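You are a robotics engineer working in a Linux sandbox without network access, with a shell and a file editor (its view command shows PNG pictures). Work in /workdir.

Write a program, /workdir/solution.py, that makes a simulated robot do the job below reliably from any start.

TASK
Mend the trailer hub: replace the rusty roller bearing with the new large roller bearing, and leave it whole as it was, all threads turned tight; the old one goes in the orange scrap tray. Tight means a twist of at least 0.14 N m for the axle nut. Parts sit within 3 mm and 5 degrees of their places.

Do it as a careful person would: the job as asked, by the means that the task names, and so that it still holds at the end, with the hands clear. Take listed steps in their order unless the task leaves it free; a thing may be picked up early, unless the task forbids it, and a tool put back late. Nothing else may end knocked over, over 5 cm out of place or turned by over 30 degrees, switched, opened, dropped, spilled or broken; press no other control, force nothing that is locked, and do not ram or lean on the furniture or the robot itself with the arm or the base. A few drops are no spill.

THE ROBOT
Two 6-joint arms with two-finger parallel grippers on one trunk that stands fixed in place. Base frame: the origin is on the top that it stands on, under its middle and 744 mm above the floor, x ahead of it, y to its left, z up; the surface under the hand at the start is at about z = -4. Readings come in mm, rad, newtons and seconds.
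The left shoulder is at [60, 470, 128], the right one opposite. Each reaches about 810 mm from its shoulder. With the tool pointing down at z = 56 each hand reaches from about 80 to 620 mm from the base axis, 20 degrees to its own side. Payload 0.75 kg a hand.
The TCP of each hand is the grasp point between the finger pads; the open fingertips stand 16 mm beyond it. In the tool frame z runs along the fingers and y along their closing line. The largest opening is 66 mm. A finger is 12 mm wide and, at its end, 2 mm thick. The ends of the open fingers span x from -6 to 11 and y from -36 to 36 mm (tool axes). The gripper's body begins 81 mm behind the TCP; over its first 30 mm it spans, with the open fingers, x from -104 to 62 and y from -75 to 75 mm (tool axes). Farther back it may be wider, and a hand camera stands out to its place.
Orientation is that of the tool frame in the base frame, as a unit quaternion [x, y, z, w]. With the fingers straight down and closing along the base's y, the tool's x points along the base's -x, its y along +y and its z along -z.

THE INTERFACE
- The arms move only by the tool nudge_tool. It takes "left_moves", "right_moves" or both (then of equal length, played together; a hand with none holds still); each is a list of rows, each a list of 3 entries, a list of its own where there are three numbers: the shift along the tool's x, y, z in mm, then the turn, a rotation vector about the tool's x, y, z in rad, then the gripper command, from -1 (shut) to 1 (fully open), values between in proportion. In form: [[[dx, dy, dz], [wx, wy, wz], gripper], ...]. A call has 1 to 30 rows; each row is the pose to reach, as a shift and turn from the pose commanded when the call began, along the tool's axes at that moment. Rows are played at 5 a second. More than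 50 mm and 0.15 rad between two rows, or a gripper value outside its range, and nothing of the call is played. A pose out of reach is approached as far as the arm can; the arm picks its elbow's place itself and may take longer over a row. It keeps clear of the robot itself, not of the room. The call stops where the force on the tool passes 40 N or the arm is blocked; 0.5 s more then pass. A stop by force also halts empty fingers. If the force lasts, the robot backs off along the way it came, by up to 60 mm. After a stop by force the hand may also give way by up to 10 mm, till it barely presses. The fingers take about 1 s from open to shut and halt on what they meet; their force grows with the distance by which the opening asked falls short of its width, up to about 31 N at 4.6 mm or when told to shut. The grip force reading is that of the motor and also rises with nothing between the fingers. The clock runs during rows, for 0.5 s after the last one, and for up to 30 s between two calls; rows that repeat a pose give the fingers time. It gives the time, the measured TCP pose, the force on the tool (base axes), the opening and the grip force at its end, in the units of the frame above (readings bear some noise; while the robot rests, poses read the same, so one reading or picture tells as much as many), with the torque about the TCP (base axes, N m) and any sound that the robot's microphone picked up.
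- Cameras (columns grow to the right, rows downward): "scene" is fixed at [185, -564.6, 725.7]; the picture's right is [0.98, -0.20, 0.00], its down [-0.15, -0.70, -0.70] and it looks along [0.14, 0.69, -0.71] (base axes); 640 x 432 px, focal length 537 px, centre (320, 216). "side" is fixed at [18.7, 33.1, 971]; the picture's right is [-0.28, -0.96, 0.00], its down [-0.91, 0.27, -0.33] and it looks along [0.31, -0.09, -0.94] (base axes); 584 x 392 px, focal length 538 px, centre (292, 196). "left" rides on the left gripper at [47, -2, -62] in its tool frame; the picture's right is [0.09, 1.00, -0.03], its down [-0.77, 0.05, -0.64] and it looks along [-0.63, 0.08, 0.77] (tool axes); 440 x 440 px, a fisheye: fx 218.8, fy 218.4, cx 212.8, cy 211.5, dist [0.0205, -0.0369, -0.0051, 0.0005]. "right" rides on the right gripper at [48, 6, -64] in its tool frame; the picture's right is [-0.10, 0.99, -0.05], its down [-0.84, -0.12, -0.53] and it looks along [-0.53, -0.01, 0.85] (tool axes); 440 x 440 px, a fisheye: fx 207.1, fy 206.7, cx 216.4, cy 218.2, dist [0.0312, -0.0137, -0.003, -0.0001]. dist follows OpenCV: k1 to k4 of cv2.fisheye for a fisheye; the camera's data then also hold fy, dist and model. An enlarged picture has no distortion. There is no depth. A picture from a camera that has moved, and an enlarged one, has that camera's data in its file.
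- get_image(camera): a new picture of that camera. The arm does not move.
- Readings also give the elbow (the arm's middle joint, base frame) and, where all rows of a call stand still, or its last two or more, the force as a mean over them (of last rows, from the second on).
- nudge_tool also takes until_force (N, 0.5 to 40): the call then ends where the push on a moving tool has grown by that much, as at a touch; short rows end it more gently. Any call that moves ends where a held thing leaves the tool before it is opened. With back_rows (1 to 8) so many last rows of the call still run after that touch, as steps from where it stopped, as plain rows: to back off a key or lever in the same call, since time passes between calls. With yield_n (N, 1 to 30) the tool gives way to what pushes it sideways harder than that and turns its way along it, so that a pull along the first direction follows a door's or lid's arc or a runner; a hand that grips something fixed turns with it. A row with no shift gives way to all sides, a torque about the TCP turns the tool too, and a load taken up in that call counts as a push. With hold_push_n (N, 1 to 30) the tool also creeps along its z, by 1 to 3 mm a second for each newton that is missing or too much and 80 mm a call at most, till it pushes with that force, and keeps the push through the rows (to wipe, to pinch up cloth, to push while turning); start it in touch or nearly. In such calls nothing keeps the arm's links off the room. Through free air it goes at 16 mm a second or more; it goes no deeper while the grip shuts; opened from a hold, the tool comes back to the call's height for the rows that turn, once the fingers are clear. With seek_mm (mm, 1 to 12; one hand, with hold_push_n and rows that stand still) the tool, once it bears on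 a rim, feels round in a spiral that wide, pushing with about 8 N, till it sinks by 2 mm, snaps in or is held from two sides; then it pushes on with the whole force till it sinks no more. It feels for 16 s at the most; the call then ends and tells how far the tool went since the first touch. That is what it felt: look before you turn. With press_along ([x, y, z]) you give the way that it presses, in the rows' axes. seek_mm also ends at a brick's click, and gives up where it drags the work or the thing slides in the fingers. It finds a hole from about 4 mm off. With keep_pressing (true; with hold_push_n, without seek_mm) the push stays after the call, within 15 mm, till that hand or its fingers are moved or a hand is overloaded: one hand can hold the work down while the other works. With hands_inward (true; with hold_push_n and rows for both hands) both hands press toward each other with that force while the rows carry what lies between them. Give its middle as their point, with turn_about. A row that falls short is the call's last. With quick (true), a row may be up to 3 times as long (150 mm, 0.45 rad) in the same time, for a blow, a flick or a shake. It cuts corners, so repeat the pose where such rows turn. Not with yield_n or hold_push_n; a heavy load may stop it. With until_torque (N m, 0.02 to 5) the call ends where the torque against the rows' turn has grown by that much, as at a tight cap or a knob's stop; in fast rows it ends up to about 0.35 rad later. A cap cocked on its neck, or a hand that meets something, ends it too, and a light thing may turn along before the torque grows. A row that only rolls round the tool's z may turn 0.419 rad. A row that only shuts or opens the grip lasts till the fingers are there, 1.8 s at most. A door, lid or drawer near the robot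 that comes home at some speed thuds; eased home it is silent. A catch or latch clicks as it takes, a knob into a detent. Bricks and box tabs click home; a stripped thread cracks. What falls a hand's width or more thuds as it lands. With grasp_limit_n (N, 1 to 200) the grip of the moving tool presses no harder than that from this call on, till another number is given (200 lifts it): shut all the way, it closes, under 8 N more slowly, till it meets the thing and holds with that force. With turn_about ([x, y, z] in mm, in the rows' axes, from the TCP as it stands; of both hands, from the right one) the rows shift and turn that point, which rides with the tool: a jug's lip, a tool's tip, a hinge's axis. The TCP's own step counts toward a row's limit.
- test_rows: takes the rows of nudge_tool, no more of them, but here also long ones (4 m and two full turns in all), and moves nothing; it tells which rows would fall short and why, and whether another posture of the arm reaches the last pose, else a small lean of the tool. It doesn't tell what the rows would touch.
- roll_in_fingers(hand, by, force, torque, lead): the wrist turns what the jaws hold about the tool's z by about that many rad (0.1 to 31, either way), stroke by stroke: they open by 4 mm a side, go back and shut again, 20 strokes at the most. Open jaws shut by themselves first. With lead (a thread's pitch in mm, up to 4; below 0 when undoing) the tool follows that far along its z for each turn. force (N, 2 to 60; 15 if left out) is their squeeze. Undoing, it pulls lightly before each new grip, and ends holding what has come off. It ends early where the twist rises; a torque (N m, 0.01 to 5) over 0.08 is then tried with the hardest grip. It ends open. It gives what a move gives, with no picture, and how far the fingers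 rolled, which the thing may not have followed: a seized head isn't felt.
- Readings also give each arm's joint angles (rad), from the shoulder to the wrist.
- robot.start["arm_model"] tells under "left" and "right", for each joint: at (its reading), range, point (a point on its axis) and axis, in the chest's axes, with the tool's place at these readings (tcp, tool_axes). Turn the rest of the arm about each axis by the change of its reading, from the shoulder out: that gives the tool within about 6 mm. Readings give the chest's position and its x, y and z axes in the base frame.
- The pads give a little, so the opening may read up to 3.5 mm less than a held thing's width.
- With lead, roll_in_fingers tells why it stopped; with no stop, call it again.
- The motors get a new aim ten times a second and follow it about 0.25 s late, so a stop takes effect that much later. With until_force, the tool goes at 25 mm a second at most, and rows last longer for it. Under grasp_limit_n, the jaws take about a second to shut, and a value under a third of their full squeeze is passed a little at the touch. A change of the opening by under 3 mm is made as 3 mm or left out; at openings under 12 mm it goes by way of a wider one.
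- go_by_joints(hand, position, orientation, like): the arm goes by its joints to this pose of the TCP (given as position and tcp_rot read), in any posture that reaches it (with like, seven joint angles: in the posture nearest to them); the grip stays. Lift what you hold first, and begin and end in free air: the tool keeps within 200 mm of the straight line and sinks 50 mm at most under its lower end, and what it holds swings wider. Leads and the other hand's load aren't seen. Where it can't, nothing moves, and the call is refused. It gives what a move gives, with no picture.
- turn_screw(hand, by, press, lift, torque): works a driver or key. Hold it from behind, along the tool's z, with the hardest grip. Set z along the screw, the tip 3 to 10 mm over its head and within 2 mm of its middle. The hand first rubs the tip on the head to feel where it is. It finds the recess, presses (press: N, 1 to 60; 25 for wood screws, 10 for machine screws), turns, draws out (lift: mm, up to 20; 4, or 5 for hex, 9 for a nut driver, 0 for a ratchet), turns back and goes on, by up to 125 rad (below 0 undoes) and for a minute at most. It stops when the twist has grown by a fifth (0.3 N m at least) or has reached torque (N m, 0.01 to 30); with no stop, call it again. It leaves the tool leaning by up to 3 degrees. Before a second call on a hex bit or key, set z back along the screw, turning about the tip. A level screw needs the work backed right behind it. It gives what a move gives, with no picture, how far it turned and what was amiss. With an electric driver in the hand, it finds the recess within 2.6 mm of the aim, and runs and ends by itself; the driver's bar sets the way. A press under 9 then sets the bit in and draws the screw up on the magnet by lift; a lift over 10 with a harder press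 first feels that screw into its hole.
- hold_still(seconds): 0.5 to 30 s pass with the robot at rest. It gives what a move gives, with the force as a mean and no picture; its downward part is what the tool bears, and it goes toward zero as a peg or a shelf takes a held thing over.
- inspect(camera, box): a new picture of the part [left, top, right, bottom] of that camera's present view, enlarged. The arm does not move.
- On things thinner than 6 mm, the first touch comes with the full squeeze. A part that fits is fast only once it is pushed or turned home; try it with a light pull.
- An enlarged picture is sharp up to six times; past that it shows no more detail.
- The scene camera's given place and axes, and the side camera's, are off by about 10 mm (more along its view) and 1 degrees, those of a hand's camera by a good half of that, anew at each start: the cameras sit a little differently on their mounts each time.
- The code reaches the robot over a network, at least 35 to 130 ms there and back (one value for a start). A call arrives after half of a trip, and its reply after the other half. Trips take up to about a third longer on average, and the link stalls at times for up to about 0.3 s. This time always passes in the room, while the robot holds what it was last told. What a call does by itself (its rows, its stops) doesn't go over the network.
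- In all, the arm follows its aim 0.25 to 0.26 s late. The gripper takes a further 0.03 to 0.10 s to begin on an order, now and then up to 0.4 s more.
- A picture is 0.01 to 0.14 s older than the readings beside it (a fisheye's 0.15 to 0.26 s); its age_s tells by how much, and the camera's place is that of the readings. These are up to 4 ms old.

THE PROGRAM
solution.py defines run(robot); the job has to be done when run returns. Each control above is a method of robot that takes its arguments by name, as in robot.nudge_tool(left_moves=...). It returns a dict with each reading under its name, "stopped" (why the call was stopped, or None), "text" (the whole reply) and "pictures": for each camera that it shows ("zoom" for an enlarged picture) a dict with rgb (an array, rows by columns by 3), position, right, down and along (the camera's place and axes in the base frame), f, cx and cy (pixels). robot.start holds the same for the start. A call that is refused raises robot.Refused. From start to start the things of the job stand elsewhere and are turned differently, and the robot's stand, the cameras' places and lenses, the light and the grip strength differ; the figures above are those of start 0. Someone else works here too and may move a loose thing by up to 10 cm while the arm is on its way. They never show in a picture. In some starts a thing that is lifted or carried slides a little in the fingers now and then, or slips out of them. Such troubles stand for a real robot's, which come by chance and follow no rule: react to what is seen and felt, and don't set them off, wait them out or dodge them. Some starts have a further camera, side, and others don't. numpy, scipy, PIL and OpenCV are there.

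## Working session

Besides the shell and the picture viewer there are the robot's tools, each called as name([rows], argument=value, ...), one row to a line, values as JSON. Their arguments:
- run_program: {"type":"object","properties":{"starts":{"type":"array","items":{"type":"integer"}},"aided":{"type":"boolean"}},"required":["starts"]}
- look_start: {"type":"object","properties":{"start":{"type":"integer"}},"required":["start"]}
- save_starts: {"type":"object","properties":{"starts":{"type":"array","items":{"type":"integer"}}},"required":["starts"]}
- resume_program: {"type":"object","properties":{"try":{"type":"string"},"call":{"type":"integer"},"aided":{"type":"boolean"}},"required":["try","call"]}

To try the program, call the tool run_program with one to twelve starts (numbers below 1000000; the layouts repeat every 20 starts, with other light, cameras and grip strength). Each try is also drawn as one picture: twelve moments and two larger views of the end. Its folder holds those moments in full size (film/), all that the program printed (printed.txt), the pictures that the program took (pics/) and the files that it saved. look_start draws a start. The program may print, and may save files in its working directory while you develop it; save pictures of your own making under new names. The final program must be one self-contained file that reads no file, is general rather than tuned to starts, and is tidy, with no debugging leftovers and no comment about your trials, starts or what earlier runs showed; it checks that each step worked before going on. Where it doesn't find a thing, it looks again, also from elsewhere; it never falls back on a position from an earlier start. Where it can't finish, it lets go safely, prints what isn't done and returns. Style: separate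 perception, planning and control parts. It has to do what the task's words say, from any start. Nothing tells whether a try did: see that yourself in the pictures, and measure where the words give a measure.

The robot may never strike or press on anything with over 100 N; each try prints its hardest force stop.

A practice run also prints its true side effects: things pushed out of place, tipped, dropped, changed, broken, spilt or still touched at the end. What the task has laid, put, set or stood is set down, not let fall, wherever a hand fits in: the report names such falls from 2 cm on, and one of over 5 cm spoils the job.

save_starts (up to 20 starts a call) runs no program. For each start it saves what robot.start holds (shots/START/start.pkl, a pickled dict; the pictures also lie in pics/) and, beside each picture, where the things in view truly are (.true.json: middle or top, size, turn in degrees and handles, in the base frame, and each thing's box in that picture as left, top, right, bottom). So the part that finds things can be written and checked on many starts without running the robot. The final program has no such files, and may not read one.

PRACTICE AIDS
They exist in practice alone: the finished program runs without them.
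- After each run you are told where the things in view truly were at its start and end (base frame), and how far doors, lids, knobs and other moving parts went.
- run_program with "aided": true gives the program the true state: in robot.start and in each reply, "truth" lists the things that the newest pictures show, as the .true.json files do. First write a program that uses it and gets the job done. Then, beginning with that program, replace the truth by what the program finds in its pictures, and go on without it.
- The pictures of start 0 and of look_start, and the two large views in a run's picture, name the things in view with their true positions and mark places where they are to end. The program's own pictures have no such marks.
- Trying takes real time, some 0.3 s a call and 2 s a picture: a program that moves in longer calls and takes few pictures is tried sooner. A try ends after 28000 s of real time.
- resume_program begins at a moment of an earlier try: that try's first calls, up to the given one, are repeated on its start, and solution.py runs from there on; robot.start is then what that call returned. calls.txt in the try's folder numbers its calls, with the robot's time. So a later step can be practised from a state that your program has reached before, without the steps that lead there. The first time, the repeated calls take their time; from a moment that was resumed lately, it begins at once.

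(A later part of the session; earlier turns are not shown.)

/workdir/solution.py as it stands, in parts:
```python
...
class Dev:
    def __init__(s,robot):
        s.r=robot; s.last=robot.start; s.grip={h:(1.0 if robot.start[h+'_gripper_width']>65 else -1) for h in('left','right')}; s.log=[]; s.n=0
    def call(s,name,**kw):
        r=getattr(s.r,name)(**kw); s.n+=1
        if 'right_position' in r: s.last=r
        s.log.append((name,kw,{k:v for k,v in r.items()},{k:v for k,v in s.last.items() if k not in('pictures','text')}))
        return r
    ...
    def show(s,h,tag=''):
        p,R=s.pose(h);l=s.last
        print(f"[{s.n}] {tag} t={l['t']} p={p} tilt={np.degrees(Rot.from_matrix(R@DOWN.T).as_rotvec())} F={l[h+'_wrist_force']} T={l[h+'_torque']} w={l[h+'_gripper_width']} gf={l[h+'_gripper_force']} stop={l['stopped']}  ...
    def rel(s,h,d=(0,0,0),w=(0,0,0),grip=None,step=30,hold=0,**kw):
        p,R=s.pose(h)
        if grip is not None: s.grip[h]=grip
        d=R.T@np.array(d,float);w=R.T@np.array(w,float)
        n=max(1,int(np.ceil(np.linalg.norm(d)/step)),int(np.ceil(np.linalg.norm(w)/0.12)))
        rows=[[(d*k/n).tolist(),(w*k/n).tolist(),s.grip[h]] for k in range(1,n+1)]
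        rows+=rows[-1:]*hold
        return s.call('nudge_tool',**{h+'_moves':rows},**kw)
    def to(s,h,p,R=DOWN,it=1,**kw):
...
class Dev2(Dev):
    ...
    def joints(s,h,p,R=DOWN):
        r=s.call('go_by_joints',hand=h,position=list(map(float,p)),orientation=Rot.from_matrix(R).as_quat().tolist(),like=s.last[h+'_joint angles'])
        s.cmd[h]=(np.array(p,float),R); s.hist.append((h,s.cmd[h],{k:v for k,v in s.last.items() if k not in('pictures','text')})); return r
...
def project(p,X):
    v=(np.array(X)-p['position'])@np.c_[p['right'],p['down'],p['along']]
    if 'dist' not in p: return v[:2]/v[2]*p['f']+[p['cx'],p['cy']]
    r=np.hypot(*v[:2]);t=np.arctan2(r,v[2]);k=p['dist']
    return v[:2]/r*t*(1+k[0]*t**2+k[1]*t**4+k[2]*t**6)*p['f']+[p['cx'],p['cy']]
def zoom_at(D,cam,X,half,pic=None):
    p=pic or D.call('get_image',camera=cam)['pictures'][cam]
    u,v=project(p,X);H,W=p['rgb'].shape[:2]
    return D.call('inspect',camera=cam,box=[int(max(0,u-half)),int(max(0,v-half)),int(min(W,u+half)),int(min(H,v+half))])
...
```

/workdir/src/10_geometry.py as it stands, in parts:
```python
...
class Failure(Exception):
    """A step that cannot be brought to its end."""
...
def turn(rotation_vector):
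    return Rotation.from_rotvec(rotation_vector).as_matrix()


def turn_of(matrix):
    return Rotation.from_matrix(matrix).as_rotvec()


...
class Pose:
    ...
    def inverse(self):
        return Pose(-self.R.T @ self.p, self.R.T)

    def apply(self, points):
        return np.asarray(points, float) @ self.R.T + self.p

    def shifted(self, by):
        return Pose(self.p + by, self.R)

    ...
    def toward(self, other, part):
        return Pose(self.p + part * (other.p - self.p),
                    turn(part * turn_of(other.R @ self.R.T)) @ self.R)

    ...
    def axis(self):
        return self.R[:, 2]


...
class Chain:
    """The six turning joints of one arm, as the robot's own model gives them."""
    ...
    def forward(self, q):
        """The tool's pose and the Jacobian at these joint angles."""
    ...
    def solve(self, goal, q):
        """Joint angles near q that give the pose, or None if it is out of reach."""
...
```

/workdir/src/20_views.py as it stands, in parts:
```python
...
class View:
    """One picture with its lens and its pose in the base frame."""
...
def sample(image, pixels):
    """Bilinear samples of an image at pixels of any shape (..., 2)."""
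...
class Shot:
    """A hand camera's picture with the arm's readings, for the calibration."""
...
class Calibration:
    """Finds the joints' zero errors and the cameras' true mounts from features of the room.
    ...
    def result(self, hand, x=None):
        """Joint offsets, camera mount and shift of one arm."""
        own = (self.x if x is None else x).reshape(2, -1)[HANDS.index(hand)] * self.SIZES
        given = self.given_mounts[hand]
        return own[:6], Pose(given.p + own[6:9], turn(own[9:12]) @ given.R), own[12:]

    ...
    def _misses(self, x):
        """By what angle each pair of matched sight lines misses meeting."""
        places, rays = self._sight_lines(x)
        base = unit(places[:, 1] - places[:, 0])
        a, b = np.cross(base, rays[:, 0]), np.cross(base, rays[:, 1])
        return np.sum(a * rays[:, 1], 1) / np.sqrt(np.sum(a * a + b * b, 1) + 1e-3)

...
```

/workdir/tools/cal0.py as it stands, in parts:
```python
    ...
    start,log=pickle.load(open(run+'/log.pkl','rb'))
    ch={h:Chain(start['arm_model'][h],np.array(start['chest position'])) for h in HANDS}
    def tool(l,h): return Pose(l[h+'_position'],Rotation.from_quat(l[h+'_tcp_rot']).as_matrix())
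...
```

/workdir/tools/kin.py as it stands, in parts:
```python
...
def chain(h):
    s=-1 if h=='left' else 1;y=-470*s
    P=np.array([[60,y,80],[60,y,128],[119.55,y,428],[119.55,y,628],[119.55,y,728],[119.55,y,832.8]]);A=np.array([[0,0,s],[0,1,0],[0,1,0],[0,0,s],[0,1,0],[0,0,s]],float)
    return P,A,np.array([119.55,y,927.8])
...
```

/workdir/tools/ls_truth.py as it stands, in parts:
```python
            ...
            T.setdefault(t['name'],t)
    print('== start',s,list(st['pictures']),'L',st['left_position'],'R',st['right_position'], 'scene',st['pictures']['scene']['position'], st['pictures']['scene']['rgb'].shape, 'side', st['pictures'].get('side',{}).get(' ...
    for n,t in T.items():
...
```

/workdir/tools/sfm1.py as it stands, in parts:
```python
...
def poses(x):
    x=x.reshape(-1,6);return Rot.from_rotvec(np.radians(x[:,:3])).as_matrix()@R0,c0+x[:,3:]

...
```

```bash
cd /workdir && cat > src/50_control.py <<'EOF'
# =============================================================================
# Control: the arms
# =============================================================================


def tool_axes(heading, lean=0.0, sway=0.0):
    """Fingers down, the camera facing `heading`; `lean` swings the fingertips that way."""
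    return turn(heading * UP) @ turn([sway, 0, 0]) @ turn([0, -lean, 0]) @ np.diag([-1.0, 1.0, -1.0])


class Arm:
    """What is known of one arm: its readings, its errors and what it was last told."""

    def __init__(self, hand, start):
        self.hand = hand
        self.chain = Chain(start["arm_model"][hand], np.array(start["chest position"]))
        self.given_mount = self.chain.tool.inverse() @ View(start["pictures"][hand]).pose
        self.offsets, self.mount, self.shift = np.zeros(6), self.given_mount, np.zeros(3)
        self.learnt_leads = np.zeros((2, 6))
        self.read(start)
        self.asked_opening = self.opening
        self.aim = self.q.copy()

    def read(self, reply):
        name = self.hand + "_"
        q = np.array(reply[name + "joint angles"])[self.chain.joints]
        tool, jacobian = self.chain.forward(q)
        axes = Rotation.from_quat(reply[name + "tcp_rot"]).as_matrix()
        miss = np.r_[reply[name + "position"] - tool.p, turn_of(axes @ tool.R.T)]
        trust = np.repeat([0.004, 0.8], 3)
        self.q = q + np.linalg.lstsq(np.vstack([trust[:, None] * jacobian, np.eye(6)]),
                                     np.r_[trust * miss, np.zeros(6)], rcond=None)[0]
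        self.opening = reply[name + "gripper_width"]
        self.force = np.array(reply[name + "wrist_force"])
        self.torque = np.array(reply[name + "torque"])

    def pose_at(self, q):
        return self.chain.forward(q + self.offsets)[0].shifted(self.shift)

    @property
    def pose(self):
        """Where the tool truly is."""
        return self.pose_at(self.q)

    def joints_for(self, pose, near=None, elbow=0.29):
        """The readings at which the tool truly has this pose; None if it is out of reach."""
        q = self.chain.solve(pose.shifted(-self.shift), (self.q if near is None else near) + self.offsets)
        if q is None:
            return None
        q -= self.offsets
        low, high = self.chain.limits.T
        return q if q[2] > elbow and np.all((q > low + 0.03) & (q < high - 0.03)) else None

    def bearing_to(self, point):
        x, y = (np.asarray(point)[:2] - self.chain.shoulder[:2])
        return np.arctan2(y, x)

    def leads(self, q):
        """How far each joint's aim must lead it against friction and weight (back, forth)."""
        reach = np.linalg.norm((self.chain.forward(q)[0].p - self.chain.shoulder)[:2])
        usual = [[-2.5, -0.085 * reach, -14, -4, -6, -3], [2.5, 4 - 0.02 * reach, 4, 4, 4, 3]]
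        return np.array(usual) / 1000 + self.learnt_leads

    def aims_along(self, path):
        """Joint aims that take the sticking joints along a path, and each joint's last way."""
        aims, aim, q, ways = [], self.aim.copy(), self.q.copy(), np.full(6, -1)
        for wanted in path:
            moving = np.abs(wanted - q) > 0.0007
            ways[moving] = (wanted > q)[moving]
            q[moving] = wanted[moving]
            aim = np.where(moving, wanted + self.leads(wanted)[ways, np.arange(6)], aim)
            aims.append(aim)
        return aims, ways

    def learn_leads(self, ways):
        change = self.aim - self.q - self.leads(self.q)
        for joint, way in enumerate(ways):
            if way >= 0:
                self.learnt_leads[way, joint] += 0.8 * change[way, joint]
                self.learnt_leads[1 - way, joint] += 0.2 * change[way, joint]

    def rows(self, aims):
        origin = self.chain.forward(self.aim)[0].inverse()
        steps = [origin @ self.chain.forward(aim)[0] for aim in aims]
        grip = float(np.clip(2 * self.asked_opening / FULL_OPENING - 1, -1, 1))
        return [[step.p.tolist(), turn_of(step.R).tolist(), grip] for step in steps]

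    def straight_path(self, goal, pace):
        """Joint angles along the straight way to the goal, easing in and out."""
        begin = self.pose
        length = max(np.linalg.norm(goal.p - begin.p) / pace,
                     np.linalg.norm(turn_of(goal.R @ begin.R.T)) / 0.1)
        steps = np.ones(int(np.ceil(length + 1e-6)))
        if length > 0.5:
            steps = np.r_[0.5, steps[1:], 0.5, 0.2]
        path = [self.q]
        for part in np.cumsum(steps) / steps.sum():
            path.append(self.joints_for(begin.toward(goal, part), path[-1], min(0.26, self.q[2] - 0.02)))
            if path[-1] is None:
                raise Failure(f"the {self.hand} hand cannot reach {np.round(goal.p)}")
        return path[1:]


class Rig:
    """Moves the arms and takes pictures, all in true (calibrated) poses."""

    def __init__(self, robot):
        self.robot = robot
        self.arms = {hand: Arm(hand, robot.start) for hand in HANDS}
        self.lenses = {name: View(picture) for name, picture in robot.start["pictures"].items()}
        self.at_rest = True

    def call(self, name, **arguments):
        reply = getattr(self.robot, name)(**arguments)
        if "left_position" in reply:
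            for arm in self.arms.values():
                arm.read(reply)
        return reply

    def play(self, aims, **options):
        """Send joint aims ({arm: [aim, ...]}) as rows. Gives why it stopped, or None."""
        count = max(map(len, aims.values()))
        for first in range(0, count, 30):
            rows = range(first, min(first + 30, count))
            chunk = {arm: [own[min(k, len(own) - 1)] for k in rows] for arm, own in aims.items()}
            moves = {arm.hand + "_moves": arm.rows(own) for arm, own in chunk.items()}
            stopped = self.call("nudge_tool", **moves, **options)["stopped"]
            self.at_rest = False
            for arm, own in chunk.items():
                arm.aim = arm.q + arm.leads(arm.q).mean(0) if stopped else own[-1]
            if stopped:
                return stopped
        return None

    def glide(self, goals, pace=30.0, free=True):
        """Move tools ({arm: pose}) straight. `free` tells that they touch nothing at the end."""
        plans = {arm: arm.aims_along(arm.straight_path(goal, pace)) for arm, goal in goals.items()}
        stopped = self.play({arm: aims for arm, (aims, _) in plans.items()})
        if free and not stopped:
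            for arm, (_, ways) in plans.items():
                arm.learn_leads(ways)
        return stopped

    def reach(self, arm, goal, pace=30.0, aside=0.6, height=1.5):
        """Move a tool through free air, and correct it until it is there."""
        for _ in range(6):
            stopped = self.glide({arm: goal}, pace)
            miss = arm.pose.p - goal.p
            if stopped or (np.linalg.norm(miss[:2]) < aside and abs(miss[2]) < height):
                break

    def restate_aim(self, arm):
        """Tell the arm in free air to stay, so that its aim is exactly known again."""
        aim = arm.q + (arm.leads(arm.q) - arm.learnt_leads).mean(0)
        pose = arm.chain.forward(aim)[0]
        self.call("go_by_joints", hand=arm.hand, position=pose.p.tolist(),
                  orientation=Rotation.from_matrix(pose.R).as_quat().tolist(),
                  like=np.insert(aim, 2, 0.0).tolist())
        arm.aim, arm.learnt_leads, self.at_rest = aim, np.zeros((2, 6)), False

    def set_fingers(self, arm, opening, **options):
        arm.asked_opening = min(opening, FULL_OPENING)
        self.play({arm: [arm.aim] * 2}, **options)

    def lens(self, camera):
        """The camera's whole view as it now stands, without a new picture."""
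        view = self.lenses[camera]
        if camera in self.arms:
            arm = self.arms[camera]
            view.tool, view.opening = arm.pose, arm.opening
            view.pose = view.tool @ arm.mount
        return view

    def look(self, camera, around=None):
        """A picture with its true pose; an enlarged one if points to show are given."""
        if not self.at_rest:
            self.call("hold_still", seconds=0.6)
            self.at_rest = True
        if around is None:
            view = View(self.call("get_image", camera=camera)["pictures"][camera])
        else:
            whole = self.lens(camera)
            pixels = whole.project(around)
            low = np.clip(np.floor(pixels.min(0)), 0, whole.size - 24)
            high = np.clip(np.ceil(pixels.max(0)), low + 24, whole.size)
            box = [int(v) for v in np.r_[low, high]]
            view = View(self.call("inspect", camera=camera, box=box)["pictures"]["zoom"])
        if camera in self.arms:
            arm = self.arms[camera]
            correction = arm.pose @ arm.chain.forward(arm.q)[0].inverse()
            view.tool = correction @ view.pose @ arm.given_mount.inverse()
            view.pose, view.opening = view.tool @ arm.mount, arm.opening
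        return view


# Poses of the right hand for the calibration (the left takes them mirrored, one later):
# x, distance from the middle, z, heading, lean and sway in degrees.
SURVEY = [(300, 110, 200, 0, 0, 0), (300, 260, 250, 60, 20, 0), (200, 110, 215, 0, 28, 0),
          (250, 250, 200, -55, 0, 0), (300, 120, 200, -25, -18, 0), (330, 260, 200, 100, 0, 0),
          (260, 110, 210, 30, 0, 18), (200, 250, 210, 10, 12, -20), (270, 120, 205, -50, 8, 12),
          (340, 260, 200, 45, -16, 0), (310, 120, 205, 55, 22, 0), (290, 250, 215, -10, 5, 22)]


def calibrate(rig):
    """Look at the room from many poses and work out where the hands truly are."""
    arms = list(rig.arms.values())
    calibration = Calibration({arm.hand: arm.given_mount for arm in arms})
    for arm in arms:
        rig.restate_aim(arm)
    for k in range(len(SURVEY)):
        goals = {}
        for arm in arms:
            side = SIDE[arm.hand]
            x, y, z, *angles = SURVEY[(k + (side > 0)) % len(SURVEY)]
            goals[arm] = Pose([x, side * y, z], tool_axes(*np.radians(angles) * [-side, 1, -side]))
        rig.glide(goals)
        for arm in arms:
            view = rig.look(arm.hand)
            calibration.add(Shot(arm.hand, view, arm.chain, arm.chain.solve(view.tool, arm.q)))
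    calibration.solve()
    for arm in arms:
        arm.offsets, arm.mount, arm.shift = calibration.result(arm.hand)
    for shot in calibration.shots:
        arm = rig.arms[shot.hand]
        shot.view.tool = arm.pose_at(shot.q)
        shot.view.pose = shot.view.tool @ arm.mount
    return calibration


EOF
cat > devhooks.py <<'EOF'
# ---- development only ----
import pickle, base64, zlib, io, traceback, sys
np.set_printoptions(precision=2,suppress=True,linewidth=220)
DEV={'n':0,'views':[],'robot':None,'verbose':True}
class _P(pickle.Pickler):
    def persistent_id(s,o):
        if o is DEV['robot']: return 'robot'
        if isinstance(o,type) and globals().get(o.__name__) is o and o.__module__==Pose.__module__: return 'class:'+o.__name__
class _U(pickle.Unpickler):
    def persistent_load(s,p): return DEV['robot'] if p=='robot' else globals()[p[6:]]
def dumps(o):
    b=io.BytesIO();_P(b).dump(o);return b.getvalue()
def loads(b): return _U(io.BytesIO(b)).load()
def dump(name,o): open(name,'wb').write(dumps(o))
def resumed(robot):
    DEV['robot']=robot
    if globals().get('STATE'):
        DEV['n']=STATE_N
        return loads(zlib.decompress(base64.b64decode(STATE)))
def checkpoint(o,tag=''):
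    dump(f"state_{DEV['n']}.pkl",o);print('CHECKPOINT',DEV['n'],tag)
_call=Rig.call
def _dev_call(s,name,**kw):
    r=_call(s,name,**kw);DEV['n']+=1;DEV['last']=r
    if 'left_position' in r and name!='hold_still':
        for h,a in s.arms.items():
            if h+'_moves' in kw or kw.get('hand')==h:
                P=a.pose;extra={k:v for k,v in r.items() if not k.startswith(('left_','right_','chest')) and 'joints allow' not in k and k not in('text','t','pictures','truth') and v is not None}
                if DEV['verbose']: print(f"  [{DEV['n']}] {r['t']} {h[0]} {name[:5]}{len(kw.get(h+'_moves',[]))} p={np.round(P.p,1)} ax={np.round(np.degrees(P.axis[:2]),1)} q6={a.q[5]:.2f} lead={np.round((a.aim-a.q)*1000).astype(int)} F={np.round(a.force).astype(int)} Tz={a.torque[2]} w={a.opening}",extra or '')
    return r
Rig.call=_dev_call
_look=Rig.look
def _dev_look(s,*a,**k):
    v=_look(s,*a,**k);v.n=DEV['n'];v.truth=DEV['last'].get('truth');v.name=a[0];DEV['views'].append(v);return v
Rig.look=_dev_look
def truth(v,*names):
    for t in (v['truth'] if isinstance(v,dict) else v.truth) or []:
        if names and t['name'] in names: return t
        if not names and not any(k in t['name'] for k in('fuse','leaflet','scrap')): print('   TRUTH',t)
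def run(robot):
    try: experiment(robot,resumed(robot))
    except Exception: traceback.print_exc(file=sys.stdout)
    dump('views.pkl',DEV['views'])
    print('.'*10+'\n'*3200)
EOF
cat > build.py <<'EOF'
"""build.py final | build.py exp.py [runs/xxx/state_N.pkl]"""
import sys,glob,base64,zlib,re
src=''.join(open(f).read() for f in sorted(glob.glob('src/*.py')))
if sys.argv[1]=='final':
    src=''.join(l for l in src.splitlines(True) if not l.rstrip().endswith('#DBG')).rstrip()+'\n'
else:
    src+='\n'+open('devhooks.py').read()+open(sys.argv[1]).read()
    if len(sys.argv)>2:
        src+=f"\nSTATE_N={re.findall(r'state_(\d+)',sys.argv[2])[0]}\nSTATE={base64.b64encode(zlib.compress(open(sys.argv[2],'rb').read()))!r}\n"
open('solution.py','w').write(src);compile(src,'solution.py','exec');print(len(src),'bytes')
EOF
cat > tools/env.py <<'EOF'
import os
os.environ['OMP_NUM_THREADS']=os.environ['OPENBLAS_NUM_THREADS']='1'
import glob,time
for _f in sorted(glob.glob('src/*.py'))+['devhooks.py']: exec(compile(open(_f).read(),_f,'exec'))
def load(f): return loads(open(f,'rb').read())
def sheet(ims,out='view/a.png',cols=4,labels=None,size=None):
    ims=[np.ascontiguousarray(i).copy() for i in ims]
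    if size: ims=[cv2.resize(i,None,fx=size/max(i.shape[:2]),fy=size/max(i.shape[:2]),interpolation=cv2.INTER_AREA) for i in ims]
    h=max(i.shape[0] for i in ims);w=max(i.shape[1] for i in ims);cols=min(cols,len(ims));M=np.zeros((h*-(-len(ims)//cols),w*cols,3),np.uint8)
    for k,i in enumerate(ims):
        if labels is not None:
            cv2.putText(i,str(labels[k]),(3,14),0,0.45,(0,0,0),3);cv2.putText(i,str(labels[k]),(3,14),0,0.45,(255,255,0),1)
        M[k//cols*h:,k%cols*w:][:i.shape[0],:i.shape[1]]=i
    cv2.imwrite(out,M[...,::-1])
EOF
cat > exp.py <<'EOF'
def ball(c,r): return np.array(c)+r*np.vstack([np.eye(3),-np.eye(3)])
def experiment(robot,state):
    rig=Rig(robot)
    C=calibrate(rig)
    sd=np.sqrt(np.diag(C.covariance)).reshape(2,-1)*C.SIZES
    for a,s in zip(rig.arms.values(),sd):
        print(a.hand,np.degrees(a.offsets),a.mount.p-a.given_mount.p,np.degrees(turn_of(a.mount.R@a.given_mount.R.T)),a.shift,'sd',np.degrees(s[1:5]),s[6:9])
    e=np.abs(C._misses(C.x));print(len(e),(e<.002).mean())
    dump('cal.pkl',C)
    for v in rig.lenses.values(): v.rgb=None
    c=np.array(truth(robot.start,'dust cap')['centre'])
    h,o=('left','right') if c[1]>0 else ('right','left');A,B=rig.arms[h],rig.arms[o]
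    for a in (A,B):
        for w in (66,30,66):
            rig.set_fingers(a,w)
            if w==66 and a.opening>60:
                for sg in (-1,1): rig.look(a.hand,a.pose.apply(ball([0,sg*33,12],13)))
            else: rig.look(a.hand,a.pose.apply(ball([0,0,12],21)))
    rig.glide({B:Pose([200,330*SIDE[o],230],tool_axes(0))})
    hd=A.bearing_to(c)
    for d,head,lean in (([0,0,70],hd,10),([-50,0,80],0,10),([0,50*SIDE[h],80],hd*1.5,10),([-20,20*SIDE[h],60],hd,0),([0,0,55],hd,0)):
        rig.reach(A,Pose(c+d,tool_axes(head,np.radians(lean))));print('goal',c+d)
        rig.look(h,ball(c-[0,0,40],65))
    checkpoint(rig)
EOF
python3 build.py exp.py
```

```text
27893 bytes
```

run_program(starts=[3,5,1], aided=true)

```text
start 3: the program ran to its end; ended at 127 s after 101 calls; force stops 0; side effects: none; picture: runs/006_start3/film.png
truly, at the start (base frame, mm): large roller bearing middle [226.0, -174.0, 7.0], turned -15.0 degrees; trailer hub middle [332.0, -76.0, 71.0], turned -94.0 degrees; dust cap middle [332.0, -76.0, 118.0], turned -94.0 degrees; scrap top [312.0, 167.0, 3.0], turned -109.0 degrees; orange scrap tray middle [312.0, 167.0, 13.0], turned -109.0 degrees; trailer hub leaflet middle [511.0, -171.0, 124.0], turned -88.0 degrees; orange blade fuse middle [295.0, -464.0, 24.0], turned -90.0 degrees; green blade fuse middle [250.0, -464.0, 24.0], turned -90.0 degrees; blue blade fuse middle [339.0, -465.0, 24.0], turned -90.0 degrees; orange blade fuse middle [206.0, -464.0, 24.0], turned -90.0 degrees; fuse stand middle [272.0, -496.0, 9.0], turned -90.0 degrees; red blade fuse middle [294.0, -527.0, 24.0], turned -90.0 degrees; yellow blade fuse middle [250.0, -527.0, 24.0], turned -90.0 degrees; yellow blade fuse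 middle [339.0, -527.0, 24.0], turned -90.0 degrees; green blade fuse middle [205.0, -527.0, 24.0], turned -90.0 degrees
truly, at the end (base frame, mm): large roller bearing middle [226.0, -174.0, 7.0], turned -15.0 degrees; trailer hub middle [332.0, -76.0, 71.0], turned -94.0 degrees; dust cap middle [332.0, -76.0, 118.0], turned -94.0 degrees; scrap top [312.0, 167.0, 3.0], turned -109.0 degrees; trailer hub leaflet middle [511.0, -171.0, 124.0], turned -88.0 degrees; orange scrap tray middle [312.0, 167.0, 13.0], turned -109.0 degrees; blue blade fuse middle [339.0, -465.0, 24.0], turned -90.0 degrees; orange blade fuse middle [295.0, -464.0, 24.0], turned -90.0 degrees; green blade fuse middle [250.0, -464.0, 24.0], turned -90.0 degrees; orange blade fuse middle [206.0, -464.0, 24.0], turned -90.0 degrees

start 5: the program ran to its end; ended at 130 s after 112 calls; force stops 0; side effects: none; picture: runs/006_start5/film.png
truly, at the start (base frame, mm): large roller bearing middle [241.0, -108.0, 6.0], turned 22.0 degrees; trailer hub middle [341.0, -11.0, 69.0], turned -87.0 degrees; dust cap middle [341.0, -11.0, 116.0], turned -87.0 degrees; scrap top [327.0, 224.0, 2.0], turned -55.0 degrees; orange scrap tray middle [327.0, 224.0, 12.0], turned -55.0 degrees; trailer hub leaflet middle [576.0, 71.0, 121.0], turned -80.0 degrees; orange blade fuse middle [265.0, -361.0, 21.0], turned -132.0 degrees; green blade fuse middle [296.0, -389.0, 21.0], turned -132.0 degrees; green blade fuse middle [226.0, -405.0, 21.0], turned -132.0 degrees; orange blade fuse middle [327.0, -417.0, 21.0], turned -132.0 degrees; yellow blade fuse middle [257.0, -433.0, 21.0], turned -132.0 degrees; fuse stand middle [292.0, -425.0, 7.0], turned -132.0 degrees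; blue blade fuse middle [358.0, -444.0, 21.0], turned -132.0 degrees; red blade fuse middle [288.0, -460.0, 21.0], turned -132.0 degrees
truly, at the end (base frame, mm): large roller bearing middle [241.0, -108.0, 6.0], turned 22.0 degrees; trailer hub middle [341.0, -11.0, 69.0], turned -87.0 degrees; dust cap middle [341.0, -11.0, 116.0], turned -87.0 degrees; scrap top [327.0, 224.0, 2.0], turned -55.0 degrees; trailer hub leaflet middle [576.0, 71.0, 121.0], turned -80.0 degrees; orange scrap tray middle [327.0, 224.0, 12.0], turned -55.0 degrees; orange blade fuse middle [265.0, -361.0, 21.0], turned -132.0 degrees; green blade fuse middle [296.0, -389.0, 21.0], turned -132.0 degrees; orange blade fuse middle [327.0, -417.0, 21.0], turned -132.0 degrees; green blade fuse middle [226.0, -405.0, 21.0], turned -132.0 degrees; fuse stand middle [292.0, -425.0, 7.0], turned -132.0 degrees

start 1: the program ran to its end; ended at 115 s after 99 calls; force stops 0; side effects: none; picture: runs/006_start1/film.png
truly, at the start (base frame, mm): large roller bearing middle [334.0, -152.0, 4.0], turned 0.0 degrees; trailer hub middle [372.0, 106.0, 66.0], turned -97.0 degrees; dust cap middle [372.0, 106.0, 111.0], turned -97.0 degrees; scrap top [409.0, 323.0, 0.0], turned -84.0 degrees; orange scrap tray middle [409.0, 323.0, 10.0], turned -84.0 degrees; orange blade fuse middle [199.0, -275.0, 21.0], turned -110.0 degrees; green blade fuse middle [241.0, -290.0, 21.0], turned -110.0 degrees; orange blade fuse middle [283.0, -305.0, 21.0], turned -110.0 degrees; blue blade fuse middle [325.0, -320.0, 21.0], turned -110.0 degrees; trailer hub leaflet middle [591.0, 67.0, 125.0], turned -96.0 degrees; fuse stand middle [251.0, -327.0, 6.0], turned -110.0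 degrees; green blade fuse middle [178.0, -334.0, 21.0], turned -110.0 degrees; yellow blade fuse middle [220.0, -349.0, 21.0], turned -110.0 degrees; red blade fuse middle [262.0, -364.0, 21.0], turned -110.0 degrees; yellow blade fuse middle [304.0, -379.0, 21.0], turned -110.0 degrees
truly, at the end (base frame, mm): large roller bearing middle [334.0, -152.0, 4.0], turned 0.0 degrees; trailer hub middle [372.0, 106.0, 66.0], turned -97.0 degrees; dust cap middle [372.0, 106.0, 111.0], turned -97.0 degrees; scrap top [409.0, 323.0, 0.0], turned -84.0 degrees; green blade fuse middle [178.0, -334.0, 21.0], turned -110.0 degrees; yellow blade fuse middle [220.0, -349.0, 21.0], turned -110.0 degrees; orange blade fuse middle [199.0, -275.0, 21.0], turned -110.0 degrees; green blade fuse middle [241.0, -290.0, 21.0], turned -110.0 degrees; red blade fuse middle [262.0, -364.0, 21.0], turned -110.0 degrees; orange blade fuse middle [283.0, -305.0, 21.0], turned -110.0 degrees; fuse stand middle [251.0, -327.0, 6.0], turned -110.0 degrees; trailer hub leaflet middle [591.0, 67.0, 125.0], turned -96.0 degrees; yellow blade fuse middle [304.0, -379.0, 21.0], turned -110.0 degrees; blue blade fuse middle [325.0, -320.0, 21.0], turned -110.0 degrees; orange scrap tray middle [409.0, 323.0, 10.0], turned -84.0 degrees; fuse block leaflet middle [499.0, -601.0, 125.0], turned -106.0 degrees
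```

```bash
cd /workdir && for s in 3 5 1; do grep -A2 "^left" runs/006_start$s/printed.txt; done; grep -v '^$' runs/006_start3/printed.txt | tail -22;  grep -v '^$' runs/006_start5/printed.txt | tail -33
```

```text
left [-1.13 -0.06 -0.2   5.52 -1.06 -5.1 ] [-2.51 -0.57  0.32] [0.09 0.13 0.05] [ 5.39  5.94 -2.23] sd [0.07 0.09 0.02 0.07] [0.17 0.32 0.21]
right [-0.97  0.35 -0.4   4.27 -2.31 -0.86] [-2.42 -6.86  6.53] [-0.13  0.36  0.02] [-5.39 -5.94  2.24] sd [0.05 0.05 0.01 0.04] [0.13 0.29 0.14]
3564 0.6007295173961841
left [-0.08  0.67 -0.71  0.04 -0.45  2.78] [ 6.01  3.57 -3.91] [-0.28 -0.34 -0.04] [-2.09 -1.39 -0.53] sd [0.04 0.04 0.01 0.03] [0.11 0.35 0.13]
right [-0.14  0.56 -0.19 -0.28  0.32  1.5 ] [-0.8  -1.75 -2.  ] [-0.53 -0.02  0.02] [2.09 1.39 0.53] sd [0.06 0.07 0.01 0.05] [0.13 0.34 0.14]
5538 0.5045142650776454
left [-0.27 -0.06 -0.27  0.24 -1.35  2.29] [-1.42 -3.74 -0.05] [ 0.07 -0.29 -0.01] [-5.32  0.3  -0.97] sd [0.04 0.05 0.01 0.03] [0.12 0.32 0.17]
right [-0.43  0.09 -0.2   1.31  1.19  0.47] [ -0.03  -0.42 -12.54] [-0.23  0.15  0.01] [ 5.32 -0.3   0.97] sd [0.05 0.07 0.01 0.05] [0.14 0.32 0.17]
4998 0.5756302521008403
goal [332. -76. 188.]
  [79] 104.5 r nudge12 p=[280.9 -76.5 197.6] ax=[10.  -0.1] q6=1.14 lead=[ -162    -6   -12   165  -123 -1133] F=[-3 -5 -2] Tz=0.02 w=66.0 
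  [80] 105.3 r nudge1 p=[280.5 -76.4 197.3] ax=[9.6 0.1] q6=1.15 lead=[  3  -4 -17 -10   2   1] F=[-2 -6 -3] Tz=0.01 w=66.0 
  [81] 106.2 r nudge1 p=[282.5 -75.1 198.4] ax=[9.9 0.1] q6=1.14 lead=[ -3  -7 -10   7   1   3] F=[-3 -6 -3] Tz=0.02 w=66.0 
  [82] 107.0 r nudge1 p=[282.8 -77.  194.6] ax=[10.  -0.4] q6=1.14 lead=[ -3  -4 -29   0   8  -2] F=[4 7 2] Tz=-0.07 w=66.0 
  [83] 107.8 r nudge1 p=[281.1 -76.8 198.3] ax=[9.9 0.3] q6=1.14 lead=[  1 -31  -4  -8  -1  -2] F=[ 0  1 -3] Tz=-0.01 w=66.0 
  [84] 108.7 r nudge1 p=[281.7 -74.7 201.3] ax=[10.1  0.5] q6=1.15 lead=[  0 -38 -10   2   1   1] F=[-4 -6 -4] Tz=0.05 w=66.0 
goal [282. -76. 198.]
  [87] 114.1 r nudge17 p=[ 333.5 -127.3  197.5] ax=[1.2 9.7] q6=-0.59 lead=[ 269   90 -160 -257  116 1741] F=[-4 -5 -3] Tz=0.0 w=66.0 
  [88] 114.9 r nudge1 p=[ 332.1 -125.8  197.5] ax=[1.1 9.9] q6=-0.59 lead=[ -3  -3 -18   0   7  -2] F=[-1 -1 -2] Tz=0.02 w=66.0 
goal [ 332. -126.  198.]
  [91] 118.5 r nudge8 p=[313.4 -96.6 177.8] ax=[ 0.1 -0. ] q6=0.02 lead=[-113 -186  148  103 -159 -606] F=[-4 -7 -3] Tz=-0.01 w=66.0 
  [92] 119.4 r nudge1 p=[311.9 -94.7 178.5] ax=[ 0.1 -0. ] q6=0.02 lead=[  0  -6 -12  -2   3   5] F=[-4 -6 -3] Tz=0.03 w=66.0 
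  [93] 120.2 r nudge1 p=[312.3 -95.3 178.2] ax=[-0.1  0. ] q6=0.02 lead=[  5  -6 -13   0   3   8] F=[4 5 1] Tz=-0.03 w=66.0 
  [94] 121.0 r nudge1 p=[312.5 -95.5 178.2] ax=[-0.1  0. ] q6=0.02 lead=[  1 -38   2   1  -4   7] F=[3 5 1] Tz=-0.01 w=66.0 
  [95] 121.9 r nudge1 p=[312.3 -95.8 177.5] ax=[-0.1 -0.1] q6=0.02 lead=[  1 -40   5  -4  -5   3] F=[4 6 2] Tz=0.0 w=66.0 
goal [312. -96. 178.]
  [98] 124.5 r nudge3 p=[331.2 -76.5 172.6] ax=[ 0.2 -0.1] q6=0.01 lead=[  12 -145  154    0  -48    7] F=[-4 -8 -3] Tz=0.03 w=66.0 
  [99] 125.3 r nudge1 p=[332.  -76.1 173.2] ax=[ 0.2 -0.1] q6=0.01 lead=[ -1  -4 -17  -1   5  -1] F=[-5 -6 -3] Tz=0.01 w=66.0 
goal [332. -76. 173.]
CHECKPOINT 101 
..........
  [77] 96.2 r nudge1 p=[342.  -11.4 185.1] ax=[5.1 8.7] q6=-0.03 lead=[  5   0 -29  -4  15  11] F=[6 9 3] Tz=0.0 w=66.1 
  [78] 96.9 r nudge1 p=[340.8 -11.7 185. ] ax=[5.3 8.4] q6=-0.02 lead=[ -1 -46  -2   3  -8  -5] F=[-3 -6 -3] Tz=-0.01 w=66.1 
  [79] 97.7 r nudge1 p=[340.4 -10.6 187.3] ax=[5.3 8.5] q6=-0.03 lead=[ 4 -7 -8 -2 -4  9] F=[-5 -9 -3] Tz=0.01 w=66.1 
goal [341. -11. 186.]
  [82] 102.2 r nudge13 p=[289.3  -9.7 195.5] ax=[10.1  0.2] q6=1.13 lead=[ -145    12   -15   160  -119 -1159] F=[-4 -8 -4] Tz=0.05 w=66.1 
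  [83] 103.0 r nudge1 p=[288.7 -10.  196.6] ax=[ 9.9 -0. ] q6=1.13 lead=[  1  -5 -11  -1  -4   5] F=[-5 -8 -4] Tz=0.01 w=66.1 
  [84] 103.7 r nudge1 p=[290.  -10.  195.4] ax=[9.9 0.1] q6=1.13 lead=[ -1  -4 -19  -2   8  -2] F=[ 4 10  4] Tz=-0.04 w=66.1 
  [85] 104.5 r nudge1 p=[290.2 -10.6 198.2] ax=[10.   0.4] q6=1.13 lead=[ -4 -39  -1  -2  -3  -2] F=[3 6 2] Tz=-0.04 w=66.1 
  [86] 105.3 r nudge1 p=[291.3 -11.4 198.2] ax=[ 9.9 -0.1] q6=1.13 lead=[ -3 -46  -6   0  -8  -3] F=[-4 -8 -3] Tz=0.01 w=66.1 
  [87] 106.1 r nudge1 p=[291.6 -11.3 196.4] ax=[9.9 0.1] q6=1.13 lead=[ -3  -3 -18  -3   6  -3] F=[ 4 10  3] Tz=0.0 w=66.1 
goal [291. -11. 196.]
  [90] 111.5 r nudge18 p=[342.2 -60.7 195.6] ax=[0.6 9.9] q6=-0.63 lead=[ 239   90 -217 -257  153 1757] F=[-5 -6 -4] Tz=-0.04 w=66.1 
  [91] 112.3 r nudge1 p=[342.6 -61.6 196.2] ax=[0.6 9.8] q6=-0.63 lead=[-2 -7 -5  3 -6 -2] F=[6 7 2] Tz=0.0 w=66.1 
  [92] 113.1 r nudge1 p=[339.8 -61.6 196.6] ax=[ 0.4 10. ] q6=-0.63 lead=[ -5 -39  -3   2  -1  -6] F=[4 7 2] Tz=0.01 w=66.1 
  [93] 113.8 r nudge1 p=[340.8 -62.1 196.7] ax=[ 0.4 10. ] q6=-0.64 lead=[  3 -41   0   5  -4  -5] F=[-4 -6 -3] Tz=-0.03 w=66.1 
  [94] 114.6 r nudge1 p=[341.3 -61.8 195.4] ax=[0.4 9.9] q6=-0.64 lead=[ -3  -5 -12   5  -1  -4] F=[-5 -7 -2] Tz=0.04 w=66.1 
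  [95] 115.4 r nudge1 p=[340.3 -60.7 195.6] ax=[ 0.4 10. ] q6=-0.63 lead=[  0  -1 -15   4   0   2] F=[-5 -6 -3] Tz=-0.01 w=66.1 
goal [341. -61. 196.]
  [98] 118.9 r nudge8 p=[322.1 -31.1 175.7] ax=[0.2 0.1] q6=-0.02 lead=[-102 -184  225  105 -198 -611] F=[-4 -8 -3] Tz=0.03 w=66.1 
  [99] 119.6 r nudge1 p=[321.7 -30.6 175.4] ax=[-0.1 -0.1] q6=-0.01 lead=[  2  -6 -11   0  -2  -1] F=[-5 -8 -3] Tz=0.01 w=66.1 
  [100] 120.4 r nudge1 p=[320.6 -29.3 175.8] ax=[0. 0.] q6=-0.02 lead=[  0  -5 -11   5   3  11] F=[5 8 3] Tz=-0.02 w=66.1 
  [101] 121.2 r nudge1 p=[320.5 -30.5 174. ] ax=[-0.1 -0.1] q6=-0.02 lead=[  2 -44  -4   5   0  -3] F=[ 6 10  2] Tz=0.0 w=66.1 
  [102] 122.0 r nudge1 p=[321.  -31.3 175.1] ax=[-0.3 -0. ] q6=-0.01 lead=[ -2 -48   6   1  -6   0] F=[-2  0 -3] Tz=-0.02 w=66.1 
goal [321. -31. 176.]
  [105] 124.4 r nudge3 p=[341.5 -12.7 170. ] ax=[-0.2  0.2] q6=-0.03 lead=[  13 -190  215    1  -83   23] F=[ -6 -10  -4] Tz=-0.01 w=66.1 
  [106] 125.2 r nudge1 p=[342.4 -11.6 172.1] ax=[0.1 0. ] q6=-0.03 lead=[ 0 -8 -6  3 -2 -1] F=[ -6 -10  -4] Tz=0.0 w=66.1 
  [107] 126.1 r nudge1 p=[339.3 -12.5 169.1] ax=[-0.1 -0.1] q6=-0.02 lead=[  1  16 -64  -2  29   3] F=[ 8 10  2] Tz=0.03 w=66.1 
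  [108] 126.9 r nudge1 p=[340.2  -9.6 170.9] ax=[-0.1  0.2] q6=-0.02 lead=[  2 -52   5   2  -1   5] F=[-6 -9 -5] Tz=-0.01 w=66.1 
  [109] 127.6 r nudge1 p=[340.7 -11.1 174.9] ax=[ 0.1 -0.1] q6=-0.02 lead=[-1 -3 -8  7 -7 -2] F=[-3 -4 -3] Tz=0.01 w=66.1 
  [110] 128.4 r nudge1 p=[340.4 -11.  171.5] ax=[-0.1 -0.3] q6=-0.02 lead=[ -2 -46 -10   1   0  -3] F=[4 8 2] Tz=0.03 w=66.1 
goal [341. -11. 171.]
CHECKPOINT 112 
..........
```

```bash
cd /workdir && cat > tools/fing.py <<'EOF'
exec(open('tools/env.py').read())
ims=[];L=[]
for s in (3,5,1):
    V=[v for v in load(f'runs/006_start{s}/views.pkl') if v.dist is None][:10]
    for k in (0,1,5,6):
        v=V[k];side=-1 if k in(0,5) else 1
        x,z=np.meshgrid(np.arange(-15,15,.1),np.arange(22,-8,-.1))
        P=np.dstack([x,np.full_like(x,side*v.opening/2),z])
        im=sample(v.rgb,v.project(v.tool.apply(P)));im=(255*(im/255.)**.6).astype(np.uint8)
        for xx in (-6,0,6): im[::4,150+xx*10]=(255,0,0)
        for zz in (16,0): im[220-zz*10,::4]=(255,0,0)
        ims.append(im);L.append(f'{s} {v.name} {side}')
sheet(ims,labels=L)
EOF
python3 tools/fing.py
```

```text
(no output)
```

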